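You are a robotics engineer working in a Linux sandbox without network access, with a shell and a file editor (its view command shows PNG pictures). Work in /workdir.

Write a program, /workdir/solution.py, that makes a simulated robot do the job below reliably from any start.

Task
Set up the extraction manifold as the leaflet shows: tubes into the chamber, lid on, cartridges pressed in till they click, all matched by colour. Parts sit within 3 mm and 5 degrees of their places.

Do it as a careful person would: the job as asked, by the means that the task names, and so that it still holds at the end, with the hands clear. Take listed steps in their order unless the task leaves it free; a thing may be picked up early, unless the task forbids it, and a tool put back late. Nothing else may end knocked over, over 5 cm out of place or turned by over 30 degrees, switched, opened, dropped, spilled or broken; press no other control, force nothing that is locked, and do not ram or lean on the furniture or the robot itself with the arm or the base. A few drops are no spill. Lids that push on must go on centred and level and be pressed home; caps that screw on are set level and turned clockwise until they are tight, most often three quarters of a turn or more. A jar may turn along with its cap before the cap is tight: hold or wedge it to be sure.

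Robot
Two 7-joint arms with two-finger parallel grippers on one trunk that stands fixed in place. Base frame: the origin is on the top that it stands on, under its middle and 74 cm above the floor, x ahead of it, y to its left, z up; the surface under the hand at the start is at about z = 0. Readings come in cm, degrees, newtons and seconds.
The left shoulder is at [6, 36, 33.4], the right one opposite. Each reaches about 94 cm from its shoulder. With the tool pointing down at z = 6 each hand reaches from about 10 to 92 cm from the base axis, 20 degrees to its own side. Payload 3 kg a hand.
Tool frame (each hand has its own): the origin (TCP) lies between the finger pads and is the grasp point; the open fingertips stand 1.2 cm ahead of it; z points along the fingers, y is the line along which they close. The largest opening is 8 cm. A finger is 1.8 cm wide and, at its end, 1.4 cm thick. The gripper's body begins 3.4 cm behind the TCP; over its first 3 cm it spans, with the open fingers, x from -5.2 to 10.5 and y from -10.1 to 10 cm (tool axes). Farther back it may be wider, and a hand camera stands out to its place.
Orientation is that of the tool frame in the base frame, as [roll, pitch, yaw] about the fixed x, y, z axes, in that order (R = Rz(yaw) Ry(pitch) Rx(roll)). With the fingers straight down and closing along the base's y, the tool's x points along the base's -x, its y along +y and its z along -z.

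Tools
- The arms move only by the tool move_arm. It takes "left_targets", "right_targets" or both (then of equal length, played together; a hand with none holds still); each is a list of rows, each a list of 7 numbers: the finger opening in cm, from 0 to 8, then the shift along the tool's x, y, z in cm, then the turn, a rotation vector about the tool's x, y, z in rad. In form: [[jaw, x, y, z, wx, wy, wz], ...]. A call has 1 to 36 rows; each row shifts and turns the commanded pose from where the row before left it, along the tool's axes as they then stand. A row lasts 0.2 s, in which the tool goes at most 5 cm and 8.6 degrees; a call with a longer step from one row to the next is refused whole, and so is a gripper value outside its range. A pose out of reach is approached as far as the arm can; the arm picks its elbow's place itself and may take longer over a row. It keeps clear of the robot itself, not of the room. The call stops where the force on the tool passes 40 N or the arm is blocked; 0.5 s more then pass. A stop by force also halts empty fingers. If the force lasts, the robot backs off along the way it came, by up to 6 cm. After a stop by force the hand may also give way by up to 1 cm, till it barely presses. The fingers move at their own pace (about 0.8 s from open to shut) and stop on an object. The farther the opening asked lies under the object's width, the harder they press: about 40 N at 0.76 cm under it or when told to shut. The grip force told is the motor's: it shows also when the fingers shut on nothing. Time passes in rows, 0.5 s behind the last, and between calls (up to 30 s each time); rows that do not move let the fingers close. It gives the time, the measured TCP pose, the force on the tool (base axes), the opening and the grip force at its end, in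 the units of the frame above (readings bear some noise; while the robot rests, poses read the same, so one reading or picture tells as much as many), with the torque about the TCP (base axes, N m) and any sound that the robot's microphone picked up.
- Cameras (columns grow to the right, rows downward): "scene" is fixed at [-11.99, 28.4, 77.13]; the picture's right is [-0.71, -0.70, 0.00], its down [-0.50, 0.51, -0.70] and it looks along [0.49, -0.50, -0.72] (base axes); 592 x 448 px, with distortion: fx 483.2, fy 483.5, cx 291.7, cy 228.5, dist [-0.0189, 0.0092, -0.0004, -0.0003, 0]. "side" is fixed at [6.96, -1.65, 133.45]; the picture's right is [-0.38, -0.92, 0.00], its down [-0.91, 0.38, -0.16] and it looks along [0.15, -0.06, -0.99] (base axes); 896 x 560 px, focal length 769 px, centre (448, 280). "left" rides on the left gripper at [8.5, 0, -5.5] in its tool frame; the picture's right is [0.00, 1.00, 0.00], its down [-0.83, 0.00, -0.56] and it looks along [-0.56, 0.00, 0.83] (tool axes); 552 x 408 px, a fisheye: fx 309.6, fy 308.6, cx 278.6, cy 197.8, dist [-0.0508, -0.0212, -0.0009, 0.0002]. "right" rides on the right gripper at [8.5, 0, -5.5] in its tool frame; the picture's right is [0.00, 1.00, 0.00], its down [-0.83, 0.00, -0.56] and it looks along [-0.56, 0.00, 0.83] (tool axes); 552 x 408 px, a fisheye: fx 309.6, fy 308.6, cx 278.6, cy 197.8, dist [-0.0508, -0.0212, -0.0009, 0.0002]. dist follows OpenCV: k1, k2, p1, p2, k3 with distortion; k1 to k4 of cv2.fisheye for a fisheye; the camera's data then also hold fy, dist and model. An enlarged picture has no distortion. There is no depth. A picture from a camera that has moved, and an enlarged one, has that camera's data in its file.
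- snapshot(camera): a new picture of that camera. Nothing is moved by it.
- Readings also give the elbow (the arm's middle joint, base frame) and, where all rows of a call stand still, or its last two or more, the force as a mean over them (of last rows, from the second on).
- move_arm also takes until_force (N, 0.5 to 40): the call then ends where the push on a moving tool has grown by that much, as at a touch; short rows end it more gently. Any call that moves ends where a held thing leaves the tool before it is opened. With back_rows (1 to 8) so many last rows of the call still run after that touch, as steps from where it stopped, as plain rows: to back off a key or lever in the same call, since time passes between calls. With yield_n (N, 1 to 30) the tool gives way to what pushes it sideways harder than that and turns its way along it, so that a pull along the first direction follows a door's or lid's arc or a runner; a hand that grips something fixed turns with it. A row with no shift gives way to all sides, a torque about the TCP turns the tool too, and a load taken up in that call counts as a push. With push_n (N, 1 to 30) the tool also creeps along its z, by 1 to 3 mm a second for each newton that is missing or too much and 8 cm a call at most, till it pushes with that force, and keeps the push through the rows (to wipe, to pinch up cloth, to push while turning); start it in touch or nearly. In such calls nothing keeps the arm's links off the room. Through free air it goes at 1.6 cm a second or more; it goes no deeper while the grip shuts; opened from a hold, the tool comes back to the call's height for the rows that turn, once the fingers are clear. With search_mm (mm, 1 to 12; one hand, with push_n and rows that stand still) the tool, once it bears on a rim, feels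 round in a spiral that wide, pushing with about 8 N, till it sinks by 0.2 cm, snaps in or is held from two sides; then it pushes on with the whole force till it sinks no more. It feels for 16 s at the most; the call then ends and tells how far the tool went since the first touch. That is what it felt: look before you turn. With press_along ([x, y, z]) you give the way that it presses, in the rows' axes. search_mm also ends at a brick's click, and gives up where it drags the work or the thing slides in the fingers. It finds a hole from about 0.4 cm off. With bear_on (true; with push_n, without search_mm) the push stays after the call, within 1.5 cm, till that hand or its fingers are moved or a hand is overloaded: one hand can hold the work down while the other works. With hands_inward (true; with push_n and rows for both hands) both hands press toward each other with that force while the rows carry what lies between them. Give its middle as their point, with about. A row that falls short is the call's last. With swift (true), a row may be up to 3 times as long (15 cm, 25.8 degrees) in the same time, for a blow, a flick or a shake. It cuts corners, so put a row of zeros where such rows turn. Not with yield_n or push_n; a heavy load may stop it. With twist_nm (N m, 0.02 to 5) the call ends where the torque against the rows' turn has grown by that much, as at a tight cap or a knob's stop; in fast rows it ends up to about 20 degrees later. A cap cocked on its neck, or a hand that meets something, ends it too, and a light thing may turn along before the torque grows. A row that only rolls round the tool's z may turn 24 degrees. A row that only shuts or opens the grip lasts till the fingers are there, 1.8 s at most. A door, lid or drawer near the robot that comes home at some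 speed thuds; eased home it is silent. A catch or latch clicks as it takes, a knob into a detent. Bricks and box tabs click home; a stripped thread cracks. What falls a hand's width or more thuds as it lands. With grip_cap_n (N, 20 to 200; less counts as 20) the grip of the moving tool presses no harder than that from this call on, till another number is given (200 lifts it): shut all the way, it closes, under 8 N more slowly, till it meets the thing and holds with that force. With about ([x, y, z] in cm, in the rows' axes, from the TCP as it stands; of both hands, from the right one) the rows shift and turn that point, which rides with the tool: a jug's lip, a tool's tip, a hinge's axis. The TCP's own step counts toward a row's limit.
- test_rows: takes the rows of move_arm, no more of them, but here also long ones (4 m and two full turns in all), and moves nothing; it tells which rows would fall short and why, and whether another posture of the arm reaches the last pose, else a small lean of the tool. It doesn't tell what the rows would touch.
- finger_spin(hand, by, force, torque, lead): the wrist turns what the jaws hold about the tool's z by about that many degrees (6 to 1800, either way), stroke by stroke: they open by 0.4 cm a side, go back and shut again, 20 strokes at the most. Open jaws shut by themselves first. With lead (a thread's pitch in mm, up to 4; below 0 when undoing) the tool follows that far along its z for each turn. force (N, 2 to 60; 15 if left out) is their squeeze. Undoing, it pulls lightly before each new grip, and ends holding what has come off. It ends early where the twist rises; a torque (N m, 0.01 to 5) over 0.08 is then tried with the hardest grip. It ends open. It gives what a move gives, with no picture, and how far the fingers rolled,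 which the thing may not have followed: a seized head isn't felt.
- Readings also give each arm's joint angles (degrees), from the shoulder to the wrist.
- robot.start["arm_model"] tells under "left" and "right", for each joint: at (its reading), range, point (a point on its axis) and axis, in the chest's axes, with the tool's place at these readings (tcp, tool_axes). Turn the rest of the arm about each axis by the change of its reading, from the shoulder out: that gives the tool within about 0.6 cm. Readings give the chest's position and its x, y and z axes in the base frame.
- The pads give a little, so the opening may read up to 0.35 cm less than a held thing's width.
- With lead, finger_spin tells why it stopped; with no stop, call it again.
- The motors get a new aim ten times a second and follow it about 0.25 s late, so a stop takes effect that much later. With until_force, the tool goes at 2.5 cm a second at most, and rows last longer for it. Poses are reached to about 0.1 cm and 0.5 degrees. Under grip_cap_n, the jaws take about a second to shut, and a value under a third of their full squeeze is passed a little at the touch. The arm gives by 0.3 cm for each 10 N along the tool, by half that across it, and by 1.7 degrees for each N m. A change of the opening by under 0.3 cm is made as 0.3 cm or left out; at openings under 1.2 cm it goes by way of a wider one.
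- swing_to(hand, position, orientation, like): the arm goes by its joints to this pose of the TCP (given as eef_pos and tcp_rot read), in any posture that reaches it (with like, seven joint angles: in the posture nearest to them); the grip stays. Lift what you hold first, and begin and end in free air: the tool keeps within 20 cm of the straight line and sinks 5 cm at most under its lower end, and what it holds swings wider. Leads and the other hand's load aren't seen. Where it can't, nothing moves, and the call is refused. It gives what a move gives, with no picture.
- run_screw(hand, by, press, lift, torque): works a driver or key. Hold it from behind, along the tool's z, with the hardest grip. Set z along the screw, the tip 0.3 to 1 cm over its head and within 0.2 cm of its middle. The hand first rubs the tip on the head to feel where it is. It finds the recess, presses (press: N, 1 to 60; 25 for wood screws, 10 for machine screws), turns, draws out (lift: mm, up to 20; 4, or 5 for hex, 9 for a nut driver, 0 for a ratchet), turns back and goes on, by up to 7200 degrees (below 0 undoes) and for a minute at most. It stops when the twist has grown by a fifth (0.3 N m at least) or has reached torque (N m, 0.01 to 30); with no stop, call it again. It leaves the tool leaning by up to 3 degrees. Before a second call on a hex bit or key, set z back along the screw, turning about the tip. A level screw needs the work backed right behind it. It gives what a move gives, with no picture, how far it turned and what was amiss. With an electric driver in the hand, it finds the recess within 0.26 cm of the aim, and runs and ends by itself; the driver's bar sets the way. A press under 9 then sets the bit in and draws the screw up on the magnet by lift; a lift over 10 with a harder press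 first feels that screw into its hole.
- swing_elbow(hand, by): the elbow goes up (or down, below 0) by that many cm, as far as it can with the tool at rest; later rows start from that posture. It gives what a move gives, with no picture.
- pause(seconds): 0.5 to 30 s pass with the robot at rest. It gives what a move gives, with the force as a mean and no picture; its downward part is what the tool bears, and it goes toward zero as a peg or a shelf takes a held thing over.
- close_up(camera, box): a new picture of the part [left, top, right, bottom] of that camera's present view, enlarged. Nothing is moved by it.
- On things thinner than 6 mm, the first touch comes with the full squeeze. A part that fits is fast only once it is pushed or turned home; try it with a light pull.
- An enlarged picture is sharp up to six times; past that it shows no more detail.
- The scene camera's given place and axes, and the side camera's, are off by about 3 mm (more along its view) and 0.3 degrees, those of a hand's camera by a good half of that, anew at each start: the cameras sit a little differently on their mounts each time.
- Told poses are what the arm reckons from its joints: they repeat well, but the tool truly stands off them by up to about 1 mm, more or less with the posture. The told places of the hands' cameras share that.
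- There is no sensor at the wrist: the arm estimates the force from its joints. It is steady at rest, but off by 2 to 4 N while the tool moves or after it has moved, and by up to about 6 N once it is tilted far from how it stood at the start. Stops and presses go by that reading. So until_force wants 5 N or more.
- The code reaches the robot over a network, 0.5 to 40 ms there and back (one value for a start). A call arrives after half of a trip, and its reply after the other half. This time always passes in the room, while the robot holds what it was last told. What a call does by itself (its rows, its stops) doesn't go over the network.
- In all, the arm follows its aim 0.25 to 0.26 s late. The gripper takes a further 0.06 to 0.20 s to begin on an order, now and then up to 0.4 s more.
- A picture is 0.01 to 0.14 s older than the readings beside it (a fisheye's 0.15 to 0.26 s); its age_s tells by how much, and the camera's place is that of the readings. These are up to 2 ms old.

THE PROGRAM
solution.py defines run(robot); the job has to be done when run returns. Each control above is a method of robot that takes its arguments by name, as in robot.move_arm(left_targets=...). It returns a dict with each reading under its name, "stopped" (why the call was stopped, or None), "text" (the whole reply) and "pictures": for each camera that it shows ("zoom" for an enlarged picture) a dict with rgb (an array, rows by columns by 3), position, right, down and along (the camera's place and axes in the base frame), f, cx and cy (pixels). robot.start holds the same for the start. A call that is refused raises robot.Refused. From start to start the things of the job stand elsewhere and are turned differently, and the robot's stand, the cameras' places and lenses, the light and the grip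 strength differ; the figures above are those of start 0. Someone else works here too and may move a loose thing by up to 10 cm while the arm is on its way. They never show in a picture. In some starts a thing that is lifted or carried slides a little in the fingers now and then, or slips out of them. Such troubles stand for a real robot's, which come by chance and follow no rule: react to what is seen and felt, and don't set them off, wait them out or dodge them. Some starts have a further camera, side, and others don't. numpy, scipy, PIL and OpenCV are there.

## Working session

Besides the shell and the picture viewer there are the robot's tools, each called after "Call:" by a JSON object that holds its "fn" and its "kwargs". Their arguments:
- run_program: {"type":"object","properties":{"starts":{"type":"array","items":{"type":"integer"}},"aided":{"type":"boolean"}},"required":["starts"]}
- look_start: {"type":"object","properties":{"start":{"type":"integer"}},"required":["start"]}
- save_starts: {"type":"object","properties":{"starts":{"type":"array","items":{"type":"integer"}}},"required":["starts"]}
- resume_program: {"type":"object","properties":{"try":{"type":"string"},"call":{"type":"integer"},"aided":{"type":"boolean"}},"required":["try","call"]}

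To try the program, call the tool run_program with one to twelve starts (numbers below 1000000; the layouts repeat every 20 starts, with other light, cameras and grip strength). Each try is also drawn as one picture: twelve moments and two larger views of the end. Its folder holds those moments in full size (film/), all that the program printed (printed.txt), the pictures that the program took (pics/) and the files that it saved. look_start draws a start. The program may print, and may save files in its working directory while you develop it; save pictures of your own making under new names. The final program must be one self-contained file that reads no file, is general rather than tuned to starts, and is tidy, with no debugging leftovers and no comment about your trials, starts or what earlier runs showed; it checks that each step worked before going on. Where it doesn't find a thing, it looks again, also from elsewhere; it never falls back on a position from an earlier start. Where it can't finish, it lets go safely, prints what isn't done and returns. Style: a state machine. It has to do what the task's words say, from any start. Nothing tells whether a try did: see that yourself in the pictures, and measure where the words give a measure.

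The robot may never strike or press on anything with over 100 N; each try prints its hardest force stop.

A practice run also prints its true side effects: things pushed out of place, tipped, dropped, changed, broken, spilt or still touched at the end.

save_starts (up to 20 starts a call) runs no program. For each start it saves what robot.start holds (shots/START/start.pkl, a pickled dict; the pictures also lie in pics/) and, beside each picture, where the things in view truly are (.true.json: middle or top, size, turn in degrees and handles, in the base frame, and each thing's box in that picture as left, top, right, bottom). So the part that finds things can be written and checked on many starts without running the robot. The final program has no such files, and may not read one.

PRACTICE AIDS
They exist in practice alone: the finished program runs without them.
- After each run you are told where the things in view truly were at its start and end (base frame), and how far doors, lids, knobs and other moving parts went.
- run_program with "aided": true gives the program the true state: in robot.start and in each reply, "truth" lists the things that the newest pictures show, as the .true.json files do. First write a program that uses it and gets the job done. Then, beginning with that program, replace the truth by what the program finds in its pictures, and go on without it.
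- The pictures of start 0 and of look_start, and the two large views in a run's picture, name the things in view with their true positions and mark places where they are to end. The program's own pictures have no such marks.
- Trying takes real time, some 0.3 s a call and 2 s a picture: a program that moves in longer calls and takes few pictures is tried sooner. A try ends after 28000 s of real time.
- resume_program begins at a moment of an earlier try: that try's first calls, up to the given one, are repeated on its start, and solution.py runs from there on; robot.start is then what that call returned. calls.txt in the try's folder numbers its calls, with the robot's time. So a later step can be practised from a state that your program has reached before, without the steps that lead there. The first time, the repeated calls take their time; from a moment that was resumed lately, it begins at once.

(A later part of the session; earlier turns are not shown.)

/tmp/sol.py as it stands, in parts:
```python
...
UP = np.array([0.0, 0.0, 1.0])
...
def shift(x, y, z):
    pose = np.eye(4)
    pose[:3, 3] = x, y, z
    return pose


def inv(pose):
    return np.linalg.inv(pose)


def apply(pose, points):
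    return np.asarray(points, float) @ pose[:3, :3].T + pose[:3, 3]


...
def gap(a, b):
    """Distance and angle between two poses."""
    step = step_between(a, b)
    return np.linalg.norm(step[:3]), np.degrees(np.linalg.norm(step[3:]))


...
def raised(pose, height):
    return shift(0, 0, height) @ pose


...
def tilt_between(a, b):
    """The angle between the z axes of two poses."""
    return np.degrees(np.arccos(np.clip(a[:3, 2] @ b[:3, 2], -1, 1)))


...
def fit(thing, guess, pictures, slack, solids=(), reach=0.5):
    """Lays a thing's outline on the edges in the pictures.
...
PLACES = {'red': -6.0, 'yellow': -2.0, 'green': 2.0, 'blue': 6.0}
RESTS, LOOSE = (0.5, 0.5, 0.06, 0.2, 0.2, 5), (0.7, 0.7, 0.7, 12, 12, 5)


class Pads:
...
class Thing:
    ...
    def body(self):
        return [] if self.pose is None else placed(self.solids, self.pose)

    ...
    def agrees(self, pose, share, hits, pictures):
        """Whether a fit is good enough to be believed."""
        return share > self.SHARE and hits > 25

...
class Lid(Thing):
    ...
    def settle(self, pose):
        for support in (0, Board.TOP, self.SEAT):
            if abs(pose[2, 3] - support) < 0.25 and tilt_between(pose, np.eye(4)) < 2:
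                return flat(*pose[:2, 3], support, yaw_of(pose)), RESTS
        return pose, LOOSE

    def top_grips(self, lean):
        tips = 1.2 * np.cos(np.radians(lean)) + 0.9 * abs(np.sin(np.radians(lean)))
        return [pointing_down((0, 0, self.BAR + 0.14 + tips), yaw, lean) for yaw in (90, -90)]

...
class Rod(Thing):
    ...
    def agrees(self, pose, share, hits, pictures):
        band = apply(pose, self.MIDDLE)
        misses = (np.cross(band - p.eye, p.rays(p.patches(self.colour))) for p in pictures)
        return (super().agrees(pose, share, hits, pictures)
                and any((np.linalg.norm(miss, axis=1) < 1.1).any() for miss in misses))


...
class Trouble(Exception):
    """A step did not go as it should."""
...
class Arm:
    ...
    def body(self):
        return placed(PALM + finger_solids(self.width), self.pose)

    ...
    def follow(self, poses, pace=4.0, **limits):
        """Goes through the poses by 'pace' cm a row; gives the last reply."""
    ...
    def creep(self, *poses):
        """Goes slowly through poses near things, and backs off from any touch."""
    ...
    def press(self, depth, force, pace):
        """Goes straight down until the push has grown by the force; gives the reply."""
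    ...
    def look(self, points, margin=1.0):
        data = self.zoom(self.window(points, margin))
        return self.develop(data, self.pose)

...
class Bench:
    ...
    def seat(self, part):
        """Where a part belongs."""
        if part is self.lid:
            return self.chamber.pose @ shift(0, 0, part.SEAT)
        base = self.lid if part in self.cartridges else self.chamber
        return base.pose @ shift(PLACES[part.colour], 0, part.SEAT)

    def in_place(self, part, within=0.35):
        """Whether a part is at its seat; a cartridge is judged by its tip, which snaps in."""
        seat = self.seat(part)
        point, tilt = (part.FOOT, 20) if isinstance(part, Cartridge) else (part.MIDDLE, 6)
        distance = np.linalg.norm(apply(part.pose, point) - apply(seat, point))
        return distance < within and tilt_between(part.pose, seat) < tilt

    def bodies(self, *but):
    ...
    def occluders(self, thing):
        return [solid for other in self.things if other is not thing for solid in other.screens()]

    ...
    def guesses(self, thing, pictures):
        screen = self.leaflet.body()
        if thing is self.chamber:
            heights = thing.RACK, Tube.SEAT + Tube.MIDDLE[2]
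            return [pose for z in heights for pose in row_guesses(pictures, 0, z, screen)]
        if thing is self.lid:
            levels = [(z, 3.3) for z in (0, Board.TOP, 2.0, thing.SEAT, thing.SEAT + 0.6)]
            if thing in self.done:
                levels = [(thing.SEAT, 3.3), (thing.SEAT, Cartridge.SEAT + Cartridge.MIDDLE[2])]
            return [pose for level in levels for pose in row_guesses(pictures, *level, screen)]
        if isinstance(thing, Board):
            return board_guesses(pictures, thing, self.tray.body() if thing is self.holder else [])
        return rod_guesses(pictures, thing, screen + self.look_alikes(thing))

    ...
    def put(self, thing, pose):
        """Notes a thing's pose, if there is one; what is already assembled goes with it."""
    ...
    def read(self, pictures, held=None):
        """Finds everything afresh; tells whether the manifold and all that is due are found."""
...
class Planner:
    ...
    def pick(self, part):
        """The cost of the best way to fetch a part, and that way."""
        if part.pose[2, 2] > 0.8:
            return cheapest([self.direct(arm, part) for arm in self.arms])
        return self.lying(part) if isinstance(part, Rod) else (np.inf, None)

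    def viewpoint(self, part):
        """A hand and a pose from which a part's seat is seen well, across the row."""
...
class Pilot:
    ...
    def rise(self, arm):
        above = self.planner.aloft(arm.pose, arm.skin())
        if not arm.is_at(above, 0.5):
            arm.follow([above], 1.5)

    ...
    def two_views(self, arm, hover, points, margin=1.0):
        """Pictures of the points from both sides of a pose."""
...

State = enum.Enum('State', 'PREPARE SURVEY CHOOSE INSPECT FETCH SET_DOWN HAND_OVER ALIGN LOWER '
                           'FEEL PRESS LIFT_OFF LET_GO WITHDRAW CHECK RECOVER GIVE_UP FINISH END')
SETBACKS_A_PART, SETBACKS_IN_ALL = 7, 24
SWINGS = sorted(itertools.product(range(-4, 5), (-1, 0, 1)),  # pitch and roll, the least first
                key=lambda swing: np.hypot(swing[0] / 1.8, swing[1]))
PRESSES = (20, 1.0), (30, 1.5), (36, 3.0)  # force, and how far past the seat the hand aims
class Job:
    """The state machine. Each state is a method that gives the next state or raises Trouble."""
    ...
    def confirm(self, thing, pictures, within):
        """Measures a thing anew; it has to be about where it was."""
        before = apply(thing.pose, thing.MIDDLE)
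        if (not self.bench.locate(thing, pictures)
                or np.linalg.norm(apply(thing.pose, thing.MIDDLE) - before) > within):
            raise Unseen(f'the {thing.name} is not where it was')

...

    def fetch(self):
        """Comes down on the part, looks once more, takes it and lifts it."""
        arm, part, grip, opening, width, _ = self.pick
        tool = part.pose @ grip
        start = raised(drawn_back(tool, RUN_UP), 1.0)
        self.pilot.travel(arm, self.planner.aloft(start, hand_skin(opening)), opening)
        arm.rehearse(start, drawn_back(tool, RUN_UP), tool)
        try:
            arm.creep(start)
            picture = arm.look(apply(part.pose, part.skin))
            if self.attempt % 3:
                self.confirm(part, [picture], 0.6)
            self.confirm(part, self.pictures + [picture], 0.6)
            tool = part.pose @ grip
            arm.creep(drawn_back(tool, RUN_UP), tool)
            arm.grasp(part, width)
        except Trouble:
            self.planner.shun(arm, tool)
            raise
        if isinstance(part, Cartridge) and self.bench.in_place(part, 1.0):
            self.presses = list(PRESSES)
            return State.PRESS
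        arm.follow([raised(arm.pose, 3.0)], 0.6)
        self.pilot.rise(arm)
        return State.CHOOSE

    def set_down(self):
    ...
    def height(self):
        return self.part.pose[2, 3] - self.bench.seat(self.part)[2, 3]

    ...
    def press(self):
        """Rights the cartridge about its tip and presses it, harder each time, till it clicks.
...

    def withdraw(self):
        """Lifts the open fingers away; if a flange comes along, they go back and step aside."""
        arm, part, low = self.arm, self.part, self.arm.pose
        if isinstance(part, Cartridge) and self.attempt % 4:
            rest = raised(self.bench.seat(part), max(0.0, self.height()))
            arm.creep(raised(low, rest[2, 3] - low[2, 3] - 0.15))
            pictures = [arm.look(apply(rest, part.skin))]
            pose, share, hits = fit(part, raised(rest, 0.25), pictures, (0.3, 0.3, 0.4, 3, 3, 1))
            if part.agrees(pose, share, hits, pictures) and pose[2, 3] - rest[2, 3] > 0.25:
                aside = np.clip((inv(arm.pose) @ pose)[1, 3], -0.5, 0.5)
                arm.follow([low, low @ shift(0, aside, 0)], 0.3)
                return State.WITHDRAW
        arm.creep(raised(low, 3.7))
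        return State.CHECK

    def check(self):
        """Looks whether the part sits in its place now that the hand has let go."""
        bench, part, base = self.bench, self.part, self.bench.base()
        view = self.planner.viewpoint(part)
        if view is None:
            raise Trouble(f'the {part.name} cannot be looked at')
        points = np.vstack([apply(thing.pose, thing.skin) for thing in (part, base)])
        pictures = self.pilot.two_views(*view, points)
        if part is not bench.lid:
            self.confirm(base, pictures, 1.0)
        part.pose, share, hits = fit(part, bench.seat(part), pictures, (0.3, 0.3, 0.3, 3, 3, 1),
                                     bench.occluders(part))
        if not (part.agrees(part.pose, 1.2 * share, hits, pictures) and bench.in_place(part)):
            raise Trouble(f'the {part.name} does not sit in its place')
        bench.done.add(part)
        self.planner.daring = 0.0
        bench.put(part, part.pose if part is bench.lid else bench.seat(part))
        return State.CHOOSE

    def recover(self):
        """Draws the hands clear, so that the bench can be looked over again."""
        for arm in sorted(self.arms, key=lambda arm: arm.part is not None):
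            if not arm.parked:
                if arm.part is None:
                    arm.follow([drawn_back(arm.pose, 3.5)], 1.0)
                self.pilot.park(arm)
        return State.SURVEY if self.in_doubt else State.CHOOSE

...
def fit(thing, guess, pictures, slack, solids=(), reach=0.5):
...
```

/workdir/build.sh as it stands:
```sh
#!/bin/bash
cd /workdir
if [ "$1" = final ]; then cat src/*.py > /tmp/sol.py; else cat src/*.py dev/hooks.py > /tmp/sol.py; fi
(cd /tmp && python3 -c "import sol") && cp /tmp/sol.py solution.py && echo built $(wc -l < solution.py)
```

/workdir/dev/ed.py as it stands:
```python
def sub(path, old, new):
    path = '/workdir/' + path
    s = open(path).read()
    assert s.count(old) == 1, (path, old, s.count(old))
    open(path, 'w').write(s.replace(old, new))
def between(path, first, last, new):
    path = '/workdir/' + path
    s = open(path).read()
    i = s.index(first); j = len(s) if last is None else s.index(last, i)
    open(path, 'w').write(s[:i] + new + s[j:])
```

```bash
cd /workdir && cat > /tmp/e.py <<'EOF'
exec(open('/workdir/dev/ed.py').read())
P='src/e_things.py'
sub(P, "RESTS, LOOSE = (0.5, 0.5, 0.06, 0.2, 0.2, 5), (0.7, 0.7, 0.7, 12, 12, 5)\n",
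 "RESTS, LOOSE = (0.5, 0.5, 0.06, 0.2, 0.2, 5), (0.7, 0.7, 0.7, 12, 12, 5)\nNEAR_SEAT = 0.3, 0.3, 0.3, 3, 3, 1\n")
sub(P, "tilt_between(pose, np.eye(4)) < 2:", "tilt_between(pose, np.eye(4)) < 1.2:")
sub(P, '''    def top_grips(self, lean):
        tips =''', '''    def perched(self):
        """Whether a corner stands so high that its lip has to be on the chamber's rim."""
        return self.body()[0].high[2] > self.SEAT + self.PLATE + 0.33

    def top_grips(self, lean):
        tips =''')
P='src/h_bench.py'
sub(P, '''        return distance < within and tilt_between(part.pose, seat) < tilt
''', '''        perched = part is self.lid and part.perched()
        return distance < within and tilt_between(part.pose, seat) < tilt and not perched
''')
sub(P, '''            if thing is self.lid:
                self.chamber.pose''', '''            if thing is self.lid and gap(pose, self.seat(thing))[0] > 0.7:
                self.chamber.pose''')
P='src/k_job.py'
between(P, "State = enum.Enum(", "SETBACKS_A_PART", """State = enum.Enum('State', 'PREPARE SURVEY CHOOSE INSPECT FETCH SET_DOWN HAND_OVER ALIGN LOWER '
                           'FEEL PRESS LIFT_OFF LET_GO WITHDRAW CHECK RESEAT RECOVER GIVE_UP '
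                           'FINISH END')
""")
sub(P, '''    def fetch(self):
        """Comes down on the part, looks once more, takes it and lifts it."""
''', '''    def take(self):
        """Comes down on the part, looks once more, and shuts the fingers on it."""
''')
sub(P, '''            raise
        if isinstance(part, Cartridge) and self.bench.in_place(part, 1.0):
            self.presses = list(PRESSES)
            return State.PRESS
        arm.follow([raised(arm.pose, 3.0)], 0.6)
        self.pilot.rise(arm)
''', '''            raise

    def fetch(self):
        """Takes the part and lifts it, unless it is a cartridge that only lacks its click."""
        self.take()
        if isinstance(self.part, Cartridge) and self.bench.in_place(self.part, 1.0):
            self.presses = list(PRESSES)
            return State.PRESS
        self.arm.follow([raised(self.arm.pose, 3.0)], 0.6)
        self.pilot.rise(self.arm)
''')
between(P, '    def withdraw(self):', '    def recover(self):', '''    def withdraw(self):
        """Lifts the open fingers away; if a flange comes along, they go back and step aside."""
        arm, part, low = self.arm, self.part, self.arm.pose
        if isinstance(part, Cartridge) and self.attempt % 4:
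            rest = raised(self.bench.seat(part), max(0.0, self.height()))
            arm.creep(raised(low, rest[2, 3] - low[2, 3] - 0.42))
            pictures = [arm.look(apply(rest, part.skin))]
            pose, share, hits = fit(part, raised(rest, 0.15), pictures, NEAR_SEAT)
            if part.agrees(pose, share, hits, pictures) and pose[2, 3] - rest[2, 3] > 0.13:
                aside = np.clip((inv(arm.pose) @ pose)[1, 3], -0.5, 0.5)
                arm.follow([low, low @ shift(0, aside, 0)], 0.3)
                return State.WITHDRAW
        arm.creep(raised(low, 3.7))
        return State.CHECK

    def check(self):
        """Looks whether the part sits in its place now that the hand has let go."""
        bench, part, base = self.bench, self.part, self.bench.base()
        view = self.planner.viewpoint(part)
        if view is None:
            raise Trouble(f'the {part.name} cannot be looked at')
        points = np.vstack([apply(thing.pose, thing.skin) for thing in (part, base)])
        pictures = self.pictures = self.pilot.two_views(*view, points)
        if part is not bench.lid:
            self.confirm(base, pictures, 1.0)
        if base is bench.lid:
            bench.put(base, fit(base, base.pose, pictures, NEAR_SEAT, bench.occluders(base))[0])
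        part.pose, share, hits = fit(part, bench.seat(part), pictures, NEAR_SEAT,
                                     bench.occluders(part))
        if not (part.agrees(part.pose, 1.2 * share, hits, pictures) and bench.in_place(part)):
            raise Trouble(f'the {part.name} does not sit in its place')
        bench.done.add(part)
        bench.put(part, part.pose if part is bench.lid else bench.seat(part))
        self.planner.daring = 0.0
        return State.RESEAT if base is bench.lid and base.perched() else State.CHOOSE

    def reseat(self):
        """Draws the lid off the rim into its seat, with its highest cartridge as a handle."""
        bench, lid = self.bench, self.bench.lid
        part = self.part = max(bench.done & set(bench.cartridges), key=lambda c: c.pose[2, 3])
        bench.done.remove(part)
        self.pick = self.planner.pick(part)[1]
        if self.pick is None or self.attempt > 4:
            raise Trouble('the lid rests on the rim')
        arm = self.arm = self.pick.arm
        self.take()
        way = apply(bench.seat(lid) @ inv(lid.pose), part.pose[:3, 3] - part.LENGTH * UP)
        way -= part.pose[:3, 3] - part.LENGTH * UP
        arm.follow([shift(*1.3 * way[:2], 0) @ arm.pose], 0.1)
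        arm.press(0.6 - way[2], 15, 0.07)
        bench.put(lid, bench.seat(lid))
        return State.LET_GO

''')
sub(P, '''        way = apply(bench.seat(lid) @ inv(lid.pose), part.pose[:3, 3] - part.LENGTH * UP)
        way -= part.pose[:3, 3] - part.LENGTH * UP
''', '''        port = PLACES[part.colour], 0, 0
        way = apply(bench.seat(lid), port) - apply(lid.pose, port)
''')
EOF
python3 /tmp/e.py; awk 'length>100' src/*.py; cat > dev/flange.py <<'EOF'

# ---- DEV: put a pad under the flange after letting go; on some, lift the lid onto the rim
_lg = Job.let_go; _K = iter((0.55, -0.55, 0.5, -0.5)); _SEEN = set()
def _hlg(self):
    r = _lg(self)
    if isinstance(self.part, Cartridge) and self.part not in _SEEN:
        _SEEN.add(self.part); k = next(_K); a = self.arm
        low = a.pose; a.follow([low @ shift(0, k, 0)], 0.3)
        if len(_SEEN) % 2 == 0:
            up = raised(a.pose, 19.15 - a.pose[2, 3]); d = np.random.default_rng(len(_SEEN) + int(low[0, 3] * 10)).normal(0, 0.2, 2)
            a.follow([up, shift(*d, 0) @ up, shift(*d, 0) @ low @ shift(0, k, 0), shift(*d, 0) @ low], 0.3)
    return r
Job.let_go = _hlg
EOF
./build.sh && cat dev/flange.py >> solution.py && (cd /tmp && cp /workdir/solution.py sol.py && python3 -c "import sol; print('ok')")
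```

```text
built 2048
ok
```

Call:
{"fn": "run_program", "kwargs": {"starts": [122,130,128,133], "aided": true}}

```text
start 122: the program ran to its end; ended at 829 s after 531 calls; force stops 0; side effects: none; picture: runs/036_start122/film.png
truly, at the start (base frame, cm): manifold chamber middle [29.7, 0.4, 4.8], turned -153.0 degrees; collection tube middle [32.7, 33.0, 4.6], turned -100.0 degrees; collection tube middle [31.9, 28.7, 4.6], turned -100.0 degrees; collection tube middle [31.2, 24.3, 4.6], turned -100.0 degrees; collection tube middle [30.4, 20.0, 4.6], turned -100.0 degrees; manifold lid middle [24.2, -29.4, 2.6], turned 81.0 degrees; extraction cartridge middle [31.9, -14.9, 1.4], turned -175.0 degrees; extraction cartridge middle [32.0, -23.3, 4.7], turned -91.0 degrees; extraction cartridge middle [32.0, -27.7, 4.7], turned -91.0 degrees; extraction cartridge middle [32.8, -33.7, 1.6], turned 103.0 degrees; manifold leaflet middle [55.4, 7.7, 13.3], turned -89.0 degrees; collection tube holder middle [31.6, 26.5, 1.7], turned -100.0 degrees; label tape roll middle [59.0, 49.0, 1.0], turned -90.0 degrees
truly, at the end (base frame, cm): manifold chamber middle [29.7, 0.4, 4.8], turned -153.0 degrees; collection tube middle [29.4, 0.3, 4.8], turned -44.0 degrees; collection tube middle [36.6, 3.9, 4.8], turned -75.0 degrees; collection tube middle [25.9, -1.5, 4.8], turned -104.0 degrees; collection tube middle [33.0, 2.2, 4.8], turned -58.0 degrees; manifold lid middle [31.2, 1.2, 10.8], turned -153.0 degrees; extraction cartridge middle [25.8, -1.5, 15.4], turned 89.0 degrees; extraction cartridge middle [29.4, 0.3, 15.4], turned -85.0 degrees; extraction cartridge middle [32.9, 2.2, 15.4], turned -108.0 degrees; extraction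 cartridge middle [36.4, 3.9, 15.4], turned 50.0 degrees
The manifold is set up.

start 130: the program ran to its end; ended at 749 s after 460 calls; force stops 0; side effects: none; picture: runs/036_start130/film.png
truly, at the start (base frame, cm): manifold chamber middle [34.3, -4.5, 4.8], turned 88.0 degrees; collection tube middle [29.3, 28.8, 4.6], turned -54.0 degrees; collection tube middle [31.9, 25.2, 4.6], turned -54.0 degrees; collection tube middle [34.5, 21.6, 4.6], turned -54.0 degrees; collection tube middle [37.0, 18.1, 4.6], turned -54.0 degrees; manifold lid middle [27.6, -29.9, 2.6], turned -89.0 degrees; extraction cartridge middle [34.3, -23.2, 4.7], turned -89.0 degrees; extraction cartridge middle [35.9, -29.6, 1.5], turned -66.0 degrees; extraction cartridge middle [34.4, -32.0, 4.7], turned -89.0 degrees; extraction cartridge middle [34.5, -36.4, 4.7], turned -89.0 degrees; manifold leaflet middle [59.9, -9.7, 13.3], turned -98.0 degrees; cartridge holder middle [29.2, -29.9, 1.0], turned -89.0 degrees; collection tube holder middle [33.2, 23.4, 1.7], turned -54.0 degrees; lens wipe box middle [64.0, -56.0, 3.5], turned -97.0 degrees; label tape roll middle [64.0, 44.0, 1.0], turned -90.0 degrees
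truly, at the end (base frame, cm): manifold chamber middle [34.4, -4.5, 4.8], turned 88.0 degrees; collection tube middle [34.3, -4.3, 4.8], turned 13.0 degrees; collection tube middle [34.0, -12.2, 4.8], turned 35.0 degrees; collection tube middle [34.5, -0.3, 4.8], turned -46.0 degrees; collection tube middle [34.2, -8.2, 4.8], turned -41.0 degrees; manifold lid middle [34.3, -6.3, 10.8], turned 87.0 degrees; extraction cartridge middle [34.6, -0.3, 15.4], turned -55.0 degrees; extraction cartridge middle [34.4, -4.4, 15.4], turned -125.0 degrees; extraction cartridge middle [34.2, -8.3, 15.4], turned -41.0 degrees; extraction cartridge middle [34.1, -12.3, 15.4], turned 21.0 degrees
The manifold is set up.

start 128: the program ran to its end; ended at 690 s after 449 calls; force stops 0; side effects: none; picture: runs/036_start128/film.png
truly, at the start (base frame, cm): manifold chamber middle [32.2, 3.8, 4.8], turned 162.0 degrees; collection tube middle [34.4, 29.9, 4.6], turned -116.0 degrees; collection tube middle [32.5, 25.9, 4.6], turned -116.0 degrees; collection tube middle [30.6, 22.0, 4.6], turned -116.0 degrees; collection tube middle [28.7, 18.0, 4.6], turned -116.0 degrees; manifold lid middle [28.1, -20.5, 2.6], turned -86.0 degrees; extraction cartridge middle [34.4, -13.4, 4.7], turned -86.0 degrees; extraction cartridge middle [34.7, -17.8, 4.7], turned -86.0 degrees; extraction cartridge middle [35.0, -22.2, 4.7], turned -86.0 degrees; extraction cartridge middle [35.4, -26.6, 4.7], turned -86.0 degrees; manifold leaflet middle [58.0, -2.3, 13.3], turned -97.0 degrees; collection tube holder middle [31.5, 24.0, 1.7], turned -116.0 degrees; lens wipe box middle [64.0, -46.0, 3.5], turned -97.0 degrees
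truly, at the end (base frame, cm): manifold chamber middle [32.2, 3.8, 4.8], turned 162.0 degrees; collection tube middle [32.0, 3.8, 4.8], turned -58.0 degrees; collection tube middle [39.6, 1.4, 4.8], turned 167.0 degrees; collection tube middle [28.1, 5.1, 4.8], turned 47.0 degrees; collection tube middle [35.7, 2.7, 4.8], turned -89.0 degrees; manifold lid middle [33.8, 3.3, 10.8], turned 162.0 degrees; extraction cartridge middle [28.1, 5.1, 15.4], turned -85.0 degrees; extraction cartridge middle [31.9, 3.9, 15.4], turned -40.0 degrees; extraction cartridge middle [35.7, 2.7, 15.4], turned -85.0 degrees; extraction cartridge middle [39.5, 1.4, 15.4], turned -53.0 degrees
The manifold is set up.

start 133: the program ran to its end; ended at 672 s after 463 calls; force stops 0; side effects: none; picture: runs/036_start133/film.png
truly, at the start (base frame, cm): manifold chamber middle [30.9, 5.1, 4.8], turned -138.0 degrees; collection tube middle [24.4, 37.1, 4.6], turned -68.0 degrees; collection tube middle [26.0, 33.0, 4.6], turned -68.0 degrees; collection tube middle [27.6, 29.0, 4.6], turned -68.0 degrees; collection tube middle [29.2, 24.9, 4.6], turned -68.0 degrees; manifold lid middle [22.7, -19.7, 2.6], turned -101.0 degrees; extraction cartridge middle [30.6, -14.5, 4.7], turned -101.0 degrees; extraction cartridge middle [29.8, -18.8, 4.7], turned -101.0 degrees; extraction cartridge middle [28.9, -23.1, 4.7], turned -101.0 degrees; extraction cartridge middle [28.1, -27.5, 4.7], turned -101.0 degrees; manifold leaflet middle [55.5, 10.3, 13.3], turned -93.0 degrees; lens wipe box middle [59.0, -46.0, 3.5], turned -97.0 degrees; label tape roll middle [59.0, 54.0, 1.0], turned -90.0 degrees; collection tube holder middle [26.8, 31.0, 1.7],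 turned -68.0 degrees
truly, at the end (base frame, cm): manifold chamber middle [30.9, 5.1, 4.8], turned -138.0 degrees; collection tube middle [30.7, 4.9, 4.8], turned -86.0 degrees; collection tube middle [36.6, 10.3, 4.8], turned 20.0 degrees; collection tube middle [27.7, 2.2, 4.8], turned -130.0 degrees; collection tube middle [33.6, 7.6, 4.8], turned -26.0 degrees; manifold lid middle [32.2, 6.2, 10.8], turned -138.0 degrees; extraction cartridge middle [27.7, 2.1, 15.4], turned -85.0 degrees; extraction cartridge middle [30.7, 4.8, 15.4], turned -115.0 degrees; extraction cartridge middle [33.6, 7.5, 15.4], turned -70.0 degrees; extraction cartridge middle [36.5, 10.1, 15.4], turned -107.0 degrees
The manifold is set up.
```

```bash
cd /workdir && for s in 122 130 128 133; do echo "--- $s"; awk '/== (LET_GO|RESEAT) .* cartridge/{p=1} /== CHOOSE/{p=0} p' runs/036_start$s/log.txt | grep -v POSTURE | grep "==\|fit\|!!" | cut -c1-165 | awk '/WITHDRAW/{w=1;next} /RESEAT/{print;r=1;next} /CHECK/{w=0;next} /LET_GO/{print;next} w||/lid/{print}' | sed 's/ moved [^ ]*//; s/hits [0-9]*//' ; done
```

```text
--- 122
== LET_GO green cartridge #254 real 440
  fit310 green cartridge p[261] share 0.73  [29.46 0.56 19.31|z 0.017 -0.003 1.00|yaw -152.9] ERR [-0.1   0.17 -0.04] tilt 1.0/1
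  fit311 green cartridge p[265] share 0.74  [29.44 0.51 18.97|z 0.009 -0.011 1.00|yaw -152.9] ERR [-0.09  0.15 -0.08] tilt 0.8/1
  fit312 lid p[270, 273] share 0.91  [31.22 1.34 8.98|z -0.000 -0.001 1.00|yaw -152.9] ERR [-0.08  0.04 -0.02] tilt 0.0/0
  fit313 lid p[270, 273] share 0.91  [31.22 1.36 8.98|z 0.001 -0.005 1.00|yaw -153.0] ERR [-0.08  0.05 -0.02] tilt 0.3/0
== LET_GO yellow cartridge #306 real 516
  fit324 yellow cartridge p[314] share 0.78  [32.97 2.39 19.33|z -0.074 -0.001 1.00|yaw -153.0] ERR [ 0.04 -0.01 -0.11] tilt 4.2/3
  fit325 yellow cartridge p[318] share 0.78  [32.96 2.38 19.35|z -0.073 -0.001 1.00|yaw -153.0] ERR [ 0.03 -0.02 -0.09] tilt 4.2/3
  fit326 yellow cartridge p[322] share 0.78  [32.98 2.40 19.35|z -0.074 -0.001 1.00|yaw -153.0] ERR [ 0.05  0.   -0.09] tilt 4.2/3
  fit327 lid p[328, 331] share 0.65  [31.61 1.43 9.08|z -0.001 -0.000 1.00|yaw -152.9] ERR [-0.1  -0.07 -0.22] tilt 0.1/2
  fit328 lid p[328, 331] share 0.67  [31.61 1.46 9.15|z -0.004 -0.001 1.00|yaw -152.9] ERR [-0.09 -0.04 -0.15] tilt 0.2/2
  fit329 lid p[328, 331] share 0.89  [31.66 1.55 9.29|z -0.032 -0.012 1.00|yaw -152.1] ERR [-0.1   0.03 -0.01] tilt 2.0/2
== RESEAT yellow cartridge #331 real 535
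== LET_GO yellow cartridge #341 real 555
  fit333 yellow cartridge p[347] share 0.74  [32.76 1.99 19.10|z -0.008 -0.014 1.00|yaw -152.9] ERR [-0.02  0.04  0.05] tilt 0.9/4
  fit334 lid p[352, 355] share 0.95  [31.16 1.18 8.95|z -0.000 -0.001 1.00|yaw -153.0] ERR [-0.04 -0.02 -0.05] tilt 0.1/0
  fit335 lid p[352, 355] share 0.95  [31.15 1.21 8.94|z 0.002 -0.009 1.00|yaw -153.1] ERR [-0.05 -0.01 -0.06] tilt 0.5/0
== LET_GO blue cartridge #412 real 709
  fit362 blue cartridge p[419] share 0.71  [25.95 -1.52 19.29|z 0.001 -0.015 1.00|yaw -152.8] ERR [ 0.05  0.13 -0.06] tilt 0.9/0
  fit363 blue cartridge p[423] share 0.69  [25.92 -1.49 18.95|z -0.012 -0.023 1.00|yaw -152.8] ERR [-0.03  0.09 -0.1 ] tilt 1.5/1
  fit364 lid p[428, 431] share 0.91  [31.28 1.19 8.95|z 0.001 -0.000 1.00|yaw -152.8] ERR [-0.02 -0.01 -0.05] tilt 0.1/0
  fit365 lid p[428, 431] share 0.92  [31.27 1.22 8.93|z 0.004 -0.006 1.00|yaw -152.8] ERR [-0.02  0.01 -0.07] tilt 0.4/0
== LET_GO red cartridge #480 real 880
  fit385 red cartridge p[488] share 0.71  [36.69 3.97 19.47|z -0.049 -0.025 1.00|yaw -152.8] ERR [ 0.07 -0.04 -0.07] tilt 3.2/2
  fit386 red cartridge p[492] share 0.74  [36.69 3.96 19.46|z -0.049 -0.025 1.00|yaw -152.8] ERR [ 0.06 -0.05 -0.08] tilt 3.1/2
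  fit387 red cartridge p[496] share 0.73  [36.69 3.96 19.45|z -0.048 -0.025 1.00|yaw -152.8] ERR [ 0.07 -0.05 -0.1 ] tilt 3.1/2
  fit388 lid p[502, 505] share 0.62  [31.57 1.38 9.04|z -0.002 -0.001 1.00|yaw -153.8] ERR [-0.03 -0.12 -0.26] tilt 0.1/2
  fit389 lid p[502, 505] share 0.64  [31.57 1.40 9.08|z -0.003 -0.001 1.00|yaw -153.7] ERR [-0.03 -0.11 -0.22] tilt 0.2/2
  fit390 lid p[502, 505] share 0.89  [31.64 1.47 9.21|z -0.035 -0.005 1.00|yaw -153.0] ERR [-0.02 -0.04 -0.09] tilt 2.0/2
== RESEAT red cartridge #505 real 905
== LET_GO red cartridge #516 real 934
  fit394 red cartridge p[522] share 0.83  [36.21 3.79 18.97|z -0.064 -0.029 1.00|yaw -152.9] ERR [ 0.04  0.   -0.07] tilt 4.0/3
  fit395 lid p[527, 530] share 0.93  [31.11 1.25 8.93|z -0.000 0.001 1.00|yaw -152.8] ERR [-0.09  0.05 -0.07] tilt 0.0/0
  fit396 lid p[527, 530] share 0.93  [31.13 1.21 8.91|z -0.004 0.011 1.00|yaw -152.8] ERR [-0.08  0.03 -0.09] tilt 0.7/0
--- 130
== LET_GO blue cartridge #245 real 388
  fit308 blue cartridge p[252] share 0.79  [34.51 -0.25 19.28|z 0.017 -0.017 1.00|yaw 87.3] ERR [-0.05  0.01 -0.07] tilt 1.4/0
  fit309 blue cartridge p[256] share 0.83  [34.48 -0.24 18.98|z 0.008 -0.013 1.00|yaw 87.3] ERR [-0.05  0.01 -0.07] tilt 0.9/0
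  fit310 lid p[261, 264] share 0.94  [34.30 -6.19 8.98|z 0.000 -0.001 1.00|yaw 87.3] ERR [ 0.    0.01 -0.02] tilt 0.0/0
  fit311 lid p[261, 264] share 0.94  [34.30 -6.19 8.98|z 0.002 -0.002 1.00|yaw 87.3] ERR [ 0.    0.01 -0.02] tilt 0.2/0
== LET_GO yellow cartridge #299 real 473
  fit324 yellow cartridge p[307] share 0.86  [34.11 -8.13 19.01|z -0.017 0.009 1.00|yaw 87.7] ERR [ 0.07  0.04 -0.04] tilt 1.1/0
  fit325 lid p[312, 315] share 0.93  [34.20 -6.18 8.95|z -0.001 -0.000 1.00|yaw 87.8] ERR [-0.01  0.02 -0.05] tilt 0.0/0
  fit326 lid p[312, 315] share 0.94  [34.22 -6.18 8.93|z -0.005 -0.000 1.00|yaw 87.7] ERR [ 0.01  0.02 -0.07] tilt 0.3/0
== LET_GO red cartridge #350 real 561
  fit339 red cartridge p[357] share 0.76  [34.19 -12.00 19.43|z 0.040 0.027 1.00|yaw 87.9] ERR [-0.06 -0.1  -0.02] tilt 2.7/2
  fit340 red cartridge p[361] share 0.76  [34.21 -12.22 19.02|z 0.041 0.002 1.00|yaw 87.9] ERR [-0.04 -0.03 -0.03] tilt 2.3/2
  fit341 lid p[366, 369] share 0.95  [34.27 -6.18 8.95|z 0.001 -0.001 1.00|yaw 87.7] ERR [ 0.07  0.02 -0.05] tilt 0.1/0
  fit342 lid p[366, 369] share 0.94  [34.24 -6.17 8.92|z 0.007 -0.003 1.00|yaw 87.7] ERR [ 0.05  0.03 -0.08] tilt 0.5/0
== LET_GO green cartridge #443 real 761
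  fit371 green cartridge p[451] share 0.75  [34.45 -4.42 19.00|z -0.001 -0.005 1.00|yaw 87.8] ERR [ 0.05  0.   -0.05] tilt 0.3/2
  fit372 lid p[456, 459] share 0.93  [34.23 -6.27 8.96|z -0.000 -0.000 1.00|yaw 87.5] ERR [-0.07  0.03 -0.04] tilt 0.0/0
  fit373 lid p[456, 459] share 0.93  [34.25 -6.27 8.95|z -0.007 -0.000 1.00|yaw 87.5] ERR [-0.06  0.03 -0.05] tilt 0.4/0
--- 128
== LET_GO blue cartridge #242 real 417
  fit310 blue cartridge p[249] share 0.70  [28.18 5.10 18.97|z 0.011 0.014 1.00|yaw 162.0] ERR [-0.06 -0.05 -0.08] tilt 1.0/1
  fit311 lid p[254, 257] share 0.89  [33.90 3.29 8.97|z -0.000 0.000 1.00|yaw 162.0] ERR [-0.   -0.01 -0.03] tilt 0.0/0
  fit312 lid p[254, 257] share 0.90  [33.90 3.27 8.95|z -0.002 0.004 1.00|yaw 162.1] ERR [-0.   -0.02 -0.05] tilt 0.2/0
== LET_GO yellow cartridge #291 real 507
  fit323 yellow cartridge p[299] share 0.83  [35.99 2.69 19.36|z -0.035 0.036 1.00|yaw 162.2] ERR [ 0.01 -0.14 -0.08] tilt 2.9/3
  fit324 yellow cartridge p[303] share 0.82  [35.98 2.69 19.34|z -0.036 0.036 1.00|yaw 162.2] ERR [ 0.01 -0.14 -0.11] tilt 2.9/3
  fit325 yellow cartridge p[307] share 0.83  [35.96 2.68 19.36|z -0.036 0.035 1.00|yaw 162.2] ERR [-0.01 -0.14 -0.08] tilt 2.9/3
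  fit326 lid p[313, 316] share 0.65  [34.37 3.10 9.09|z -0.001 0.001 1.00|yaw 162.3] ERR [-0.04 -0.1  -0.21] tilt 0.1/2
  fit327 lid p[313, 316] share 0.69  [34.40 3.13 9.18|z -0.004 0.002 1.00|yaw 162.3] ERR [-0.01 -0.07 -0.12] tilt 0.2/2
  fit328 lid p[313, 316] share 0.88  [34.49 3.13 9.26|z -0.035 0.013 1.00|yaw 163.1] ERR [ 0.03 -0.05 -0.04] tilt 2.1/2
== RESEAT yellow cartridge #316 real 528
== LET_GO yellow cartridge #326 real 545
  fit332 yellow cartridge p[332] share 0.83  [35.41 2.82 18.97|z -0.059 0.019 1.00|yaw 162.3] ERR [ 0.13  0.05 -0.07] tilt 3.6/3
  fit333 lid p[337, 340] share 0.93  [33.73 3.26 8.96|z 0.001 -0.001 1.00|yaw 162.5] ERR [-0.07  0.05 -0.04] tilt 0.1/0
  fit334 lid p[337, 340] share 0.94  [33.73 3.27 8.95|z 0.002 -0.007 1.00|yaw 162.5] ERR [-0.06  0.06 -0.05] tilt 0.4/0
== LET_GO green cartridge #383 real 646
  fit347 green cartridge p[390] share 0.80  [31.87 3.89 18.97|z 0.009 0.002 1.00|yaw 162.2] ERR [-0.07 -0.02 -0.08] tilt 0.5/1
  fit348 lid p[395, 398] share 0.92  [33.86 3.36 8.94|z -0.002 0.001 1.00|yaw 162.3] ERR [ 0.06  0.06 -0.06] tilt 0.1/0
  fit349 lid p[395, 398] share 0.92  [33.86 3.33 8.91|z -0.005 0.009 1.00|yaw 162.5] ERR [ 0.06  0.04 -0.09] tilt 0.6/0
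== LET_GO red cartridge #432 real 739
  fit362 red cartridge p[440] share 0.83  [39.43 1.33 18.98|z -0.030 -0.027 1.00|yaw 162.3] ERR [ 0.04  0.03 -0.07] tilt 2.3/1
  fit363 lid p[445, 448] share 0.89  [33.75 3.27 8.96|z 0.001 -0.001 1.00|yaw 162.1] ERR [-0.05 -0.03 -0.04] tilt 0.1/0
  fit364 lid p[445, 448] share 0.90  [33.75 3.31 8.94|z -0.000 -0.013 1.00|yaw 162.2] ERR [-0.05 -0.02 -0.06] tilt 0.7/0
--- 133
== LET_GO blue cartridge #246 real 395
  fit313 blue cartridge p[253] share 0.79  [27.77 2.18 19.37|z 0.019 -0.022 1.00|yaw -137.6] ERR [-0.    0.16 -0.08] tilt 1.7/1
  fit314 blue cartridge p[257] share 0.81  [27.75 2.17 18.94|z -0.000 -0.036 1.00|yaw -137.6] ERR [-0.05  0.1  -0.11] tilt 2.1/1
  fit315 lid p[262, 265] share 0.91  [32.25 6.29 8.99|z 0.000 -0.000 1.00|yaw -137.6] ERR [ 0.05 -0.01 -0.01] tilt 0.0/0
  fit316 lid p[262, 265] share 0.91  [32.24 6.31 8.98|z 0.004 -0.005 1.00|yaw -137.6] ERR [ 0.05  0.   -0.02] tilt 0.4/0
== LET_GO yellow cartridge #298 real 489
  fit330 yellow cartridge p[306] share 0.83  [33.68 7.51 18.94|z 0.021 -0.033 1.00|yaw -137.7] ERR [-0.1   0.13 -0.11] tilt 2.2/1
  fit331 lid p[311, 314] share 0.92  [32.14 6.30 8.93|z -0.000 -0.001 1.00|yaw -138.1] ERR [ 0.04  0.1  -0.07] tilt 0.1/0
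  fit332 lid p[311, 314] share 0.93  [32.12 6.33 8.91|z 0.004 -0.009 1.00|yaw -138.2] ERR [ 0.03  0.11 -0.09] tilt 0.5/0
== LET_GO green cartridge #357 real 592
  fit349 green cartridge p[364] share 0.70  [30.66 4.95 19.32|z -0.028 0.020 1.00|yaw -138.1] ERR [ 0.16 -0.02 -0.03] tilt 2.0/1
  fit350 green cartridge p[368] share 0.69  [30.78 4.99 18.95|z -0.027 0.009 1.00|yaw -138.1] ERR [ 0.18  0.06 -0.1 ] tilt 1.6/0
  fit351 lid p[373, 376] share 0.89  [32.24 6.24 8.91|z 0.001 0.001 1.00|yaw -137.8] ERR [ 0.04 -0.06 -0.09] tilt 0.1/0
  fit352 lid p[373, 376] share 0.90  [32.26 6.21 8.89|z -0.004 0.010 1.00|yaw -137.8] ERR [ 0.06 -0.07 -0.11] tilt 0.6/0
== LET_GO red cartridge #413 real 684
  fit366 red cartridge p[421] share 0.73  [36.57 10.28 19.47|z -0.053 -0.036 1.00|yaw -137.9] ERR [ 0.17  0.01 -0.07] tilt 3.7/3
  fit367 red cartridge p[425] share 0.76  [36.56 10.31 19.45|z -0.054 -0.035 1.00|yaw -137.9] ERR [ 0.16  0.03 -0.09] tilt 3.7/3
  fit368 red cartridge p[429] share 0.76  [36.57 10.29 19.45|z -0.053 -0.037 1.00|yaw -137.9] ERR [ 0.17  0.03 -0.09] tilt 3.7/3
  fit369 lid p[435, 438] share 0.66  [32.38 6.41 9.07|z -0.001 -0.001 1.00|yaw -138.3] ERR [-0.02 -0.09 -0.23] tilt 0.1/2
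  fit370 lid p[435, 438] share 0.88  [32.43 6.50 9.24|z -0.034 -0.010 1.00|yaw -137.5] ERR [-0.03 -0.02 -0.06] tilt 2.0/2
== RESEAT red cartridge #438 real 706
== LET_GO red cartridge #448 real 727
  fit374 red cartridge p[454] share 0.78  [36.43 10.14 19.09|z -0.008 -0.000 1.00|yaw -137.9] ERR [-0.04  0.04  0.04] tilt 0.5/4
  fit375 lid p[459, 462] share 0.88  [32.15 6.18 8.93|z 0.001 0.001 1.00|yaw -137.8] ERR [-0.04 -0.02 -0.07] tilt 0.1/0
  fit376 lid p[459, 462] share 0.93  [32.18 6.10 8.88|z -0.005 0.019 1.00|yaw -137.9] ERR [-0.03 -0.06 -0.12] tilt 1.1/0
```

```bash
cd /workdir && cat > /tmp/e.py <<'EOF'
exec(open('/workdir/dev/ed.py').read())
P='src/k_job.py'
sub(P, '''        arm.follow([shift(*1.3 * way[:2], 0) @ arm.pose], 0.1)
        arm.press(0.6 - way[2], 15, 0.07)
''', '''        arm.follow([shift(*1.25 * way[:2], 0) @ arm.pose], 0.1)
        arm.press(0.6 - way[2], 15, 0.07)
        arm.follow([shift(*-0.25 * way[:2], 0) @ arm.pose], 0.1)
''')
EOF
python3 /tmp/e.py; awk 'length>100' src/*.py; ./build.sh
```

```text
built 2049
```

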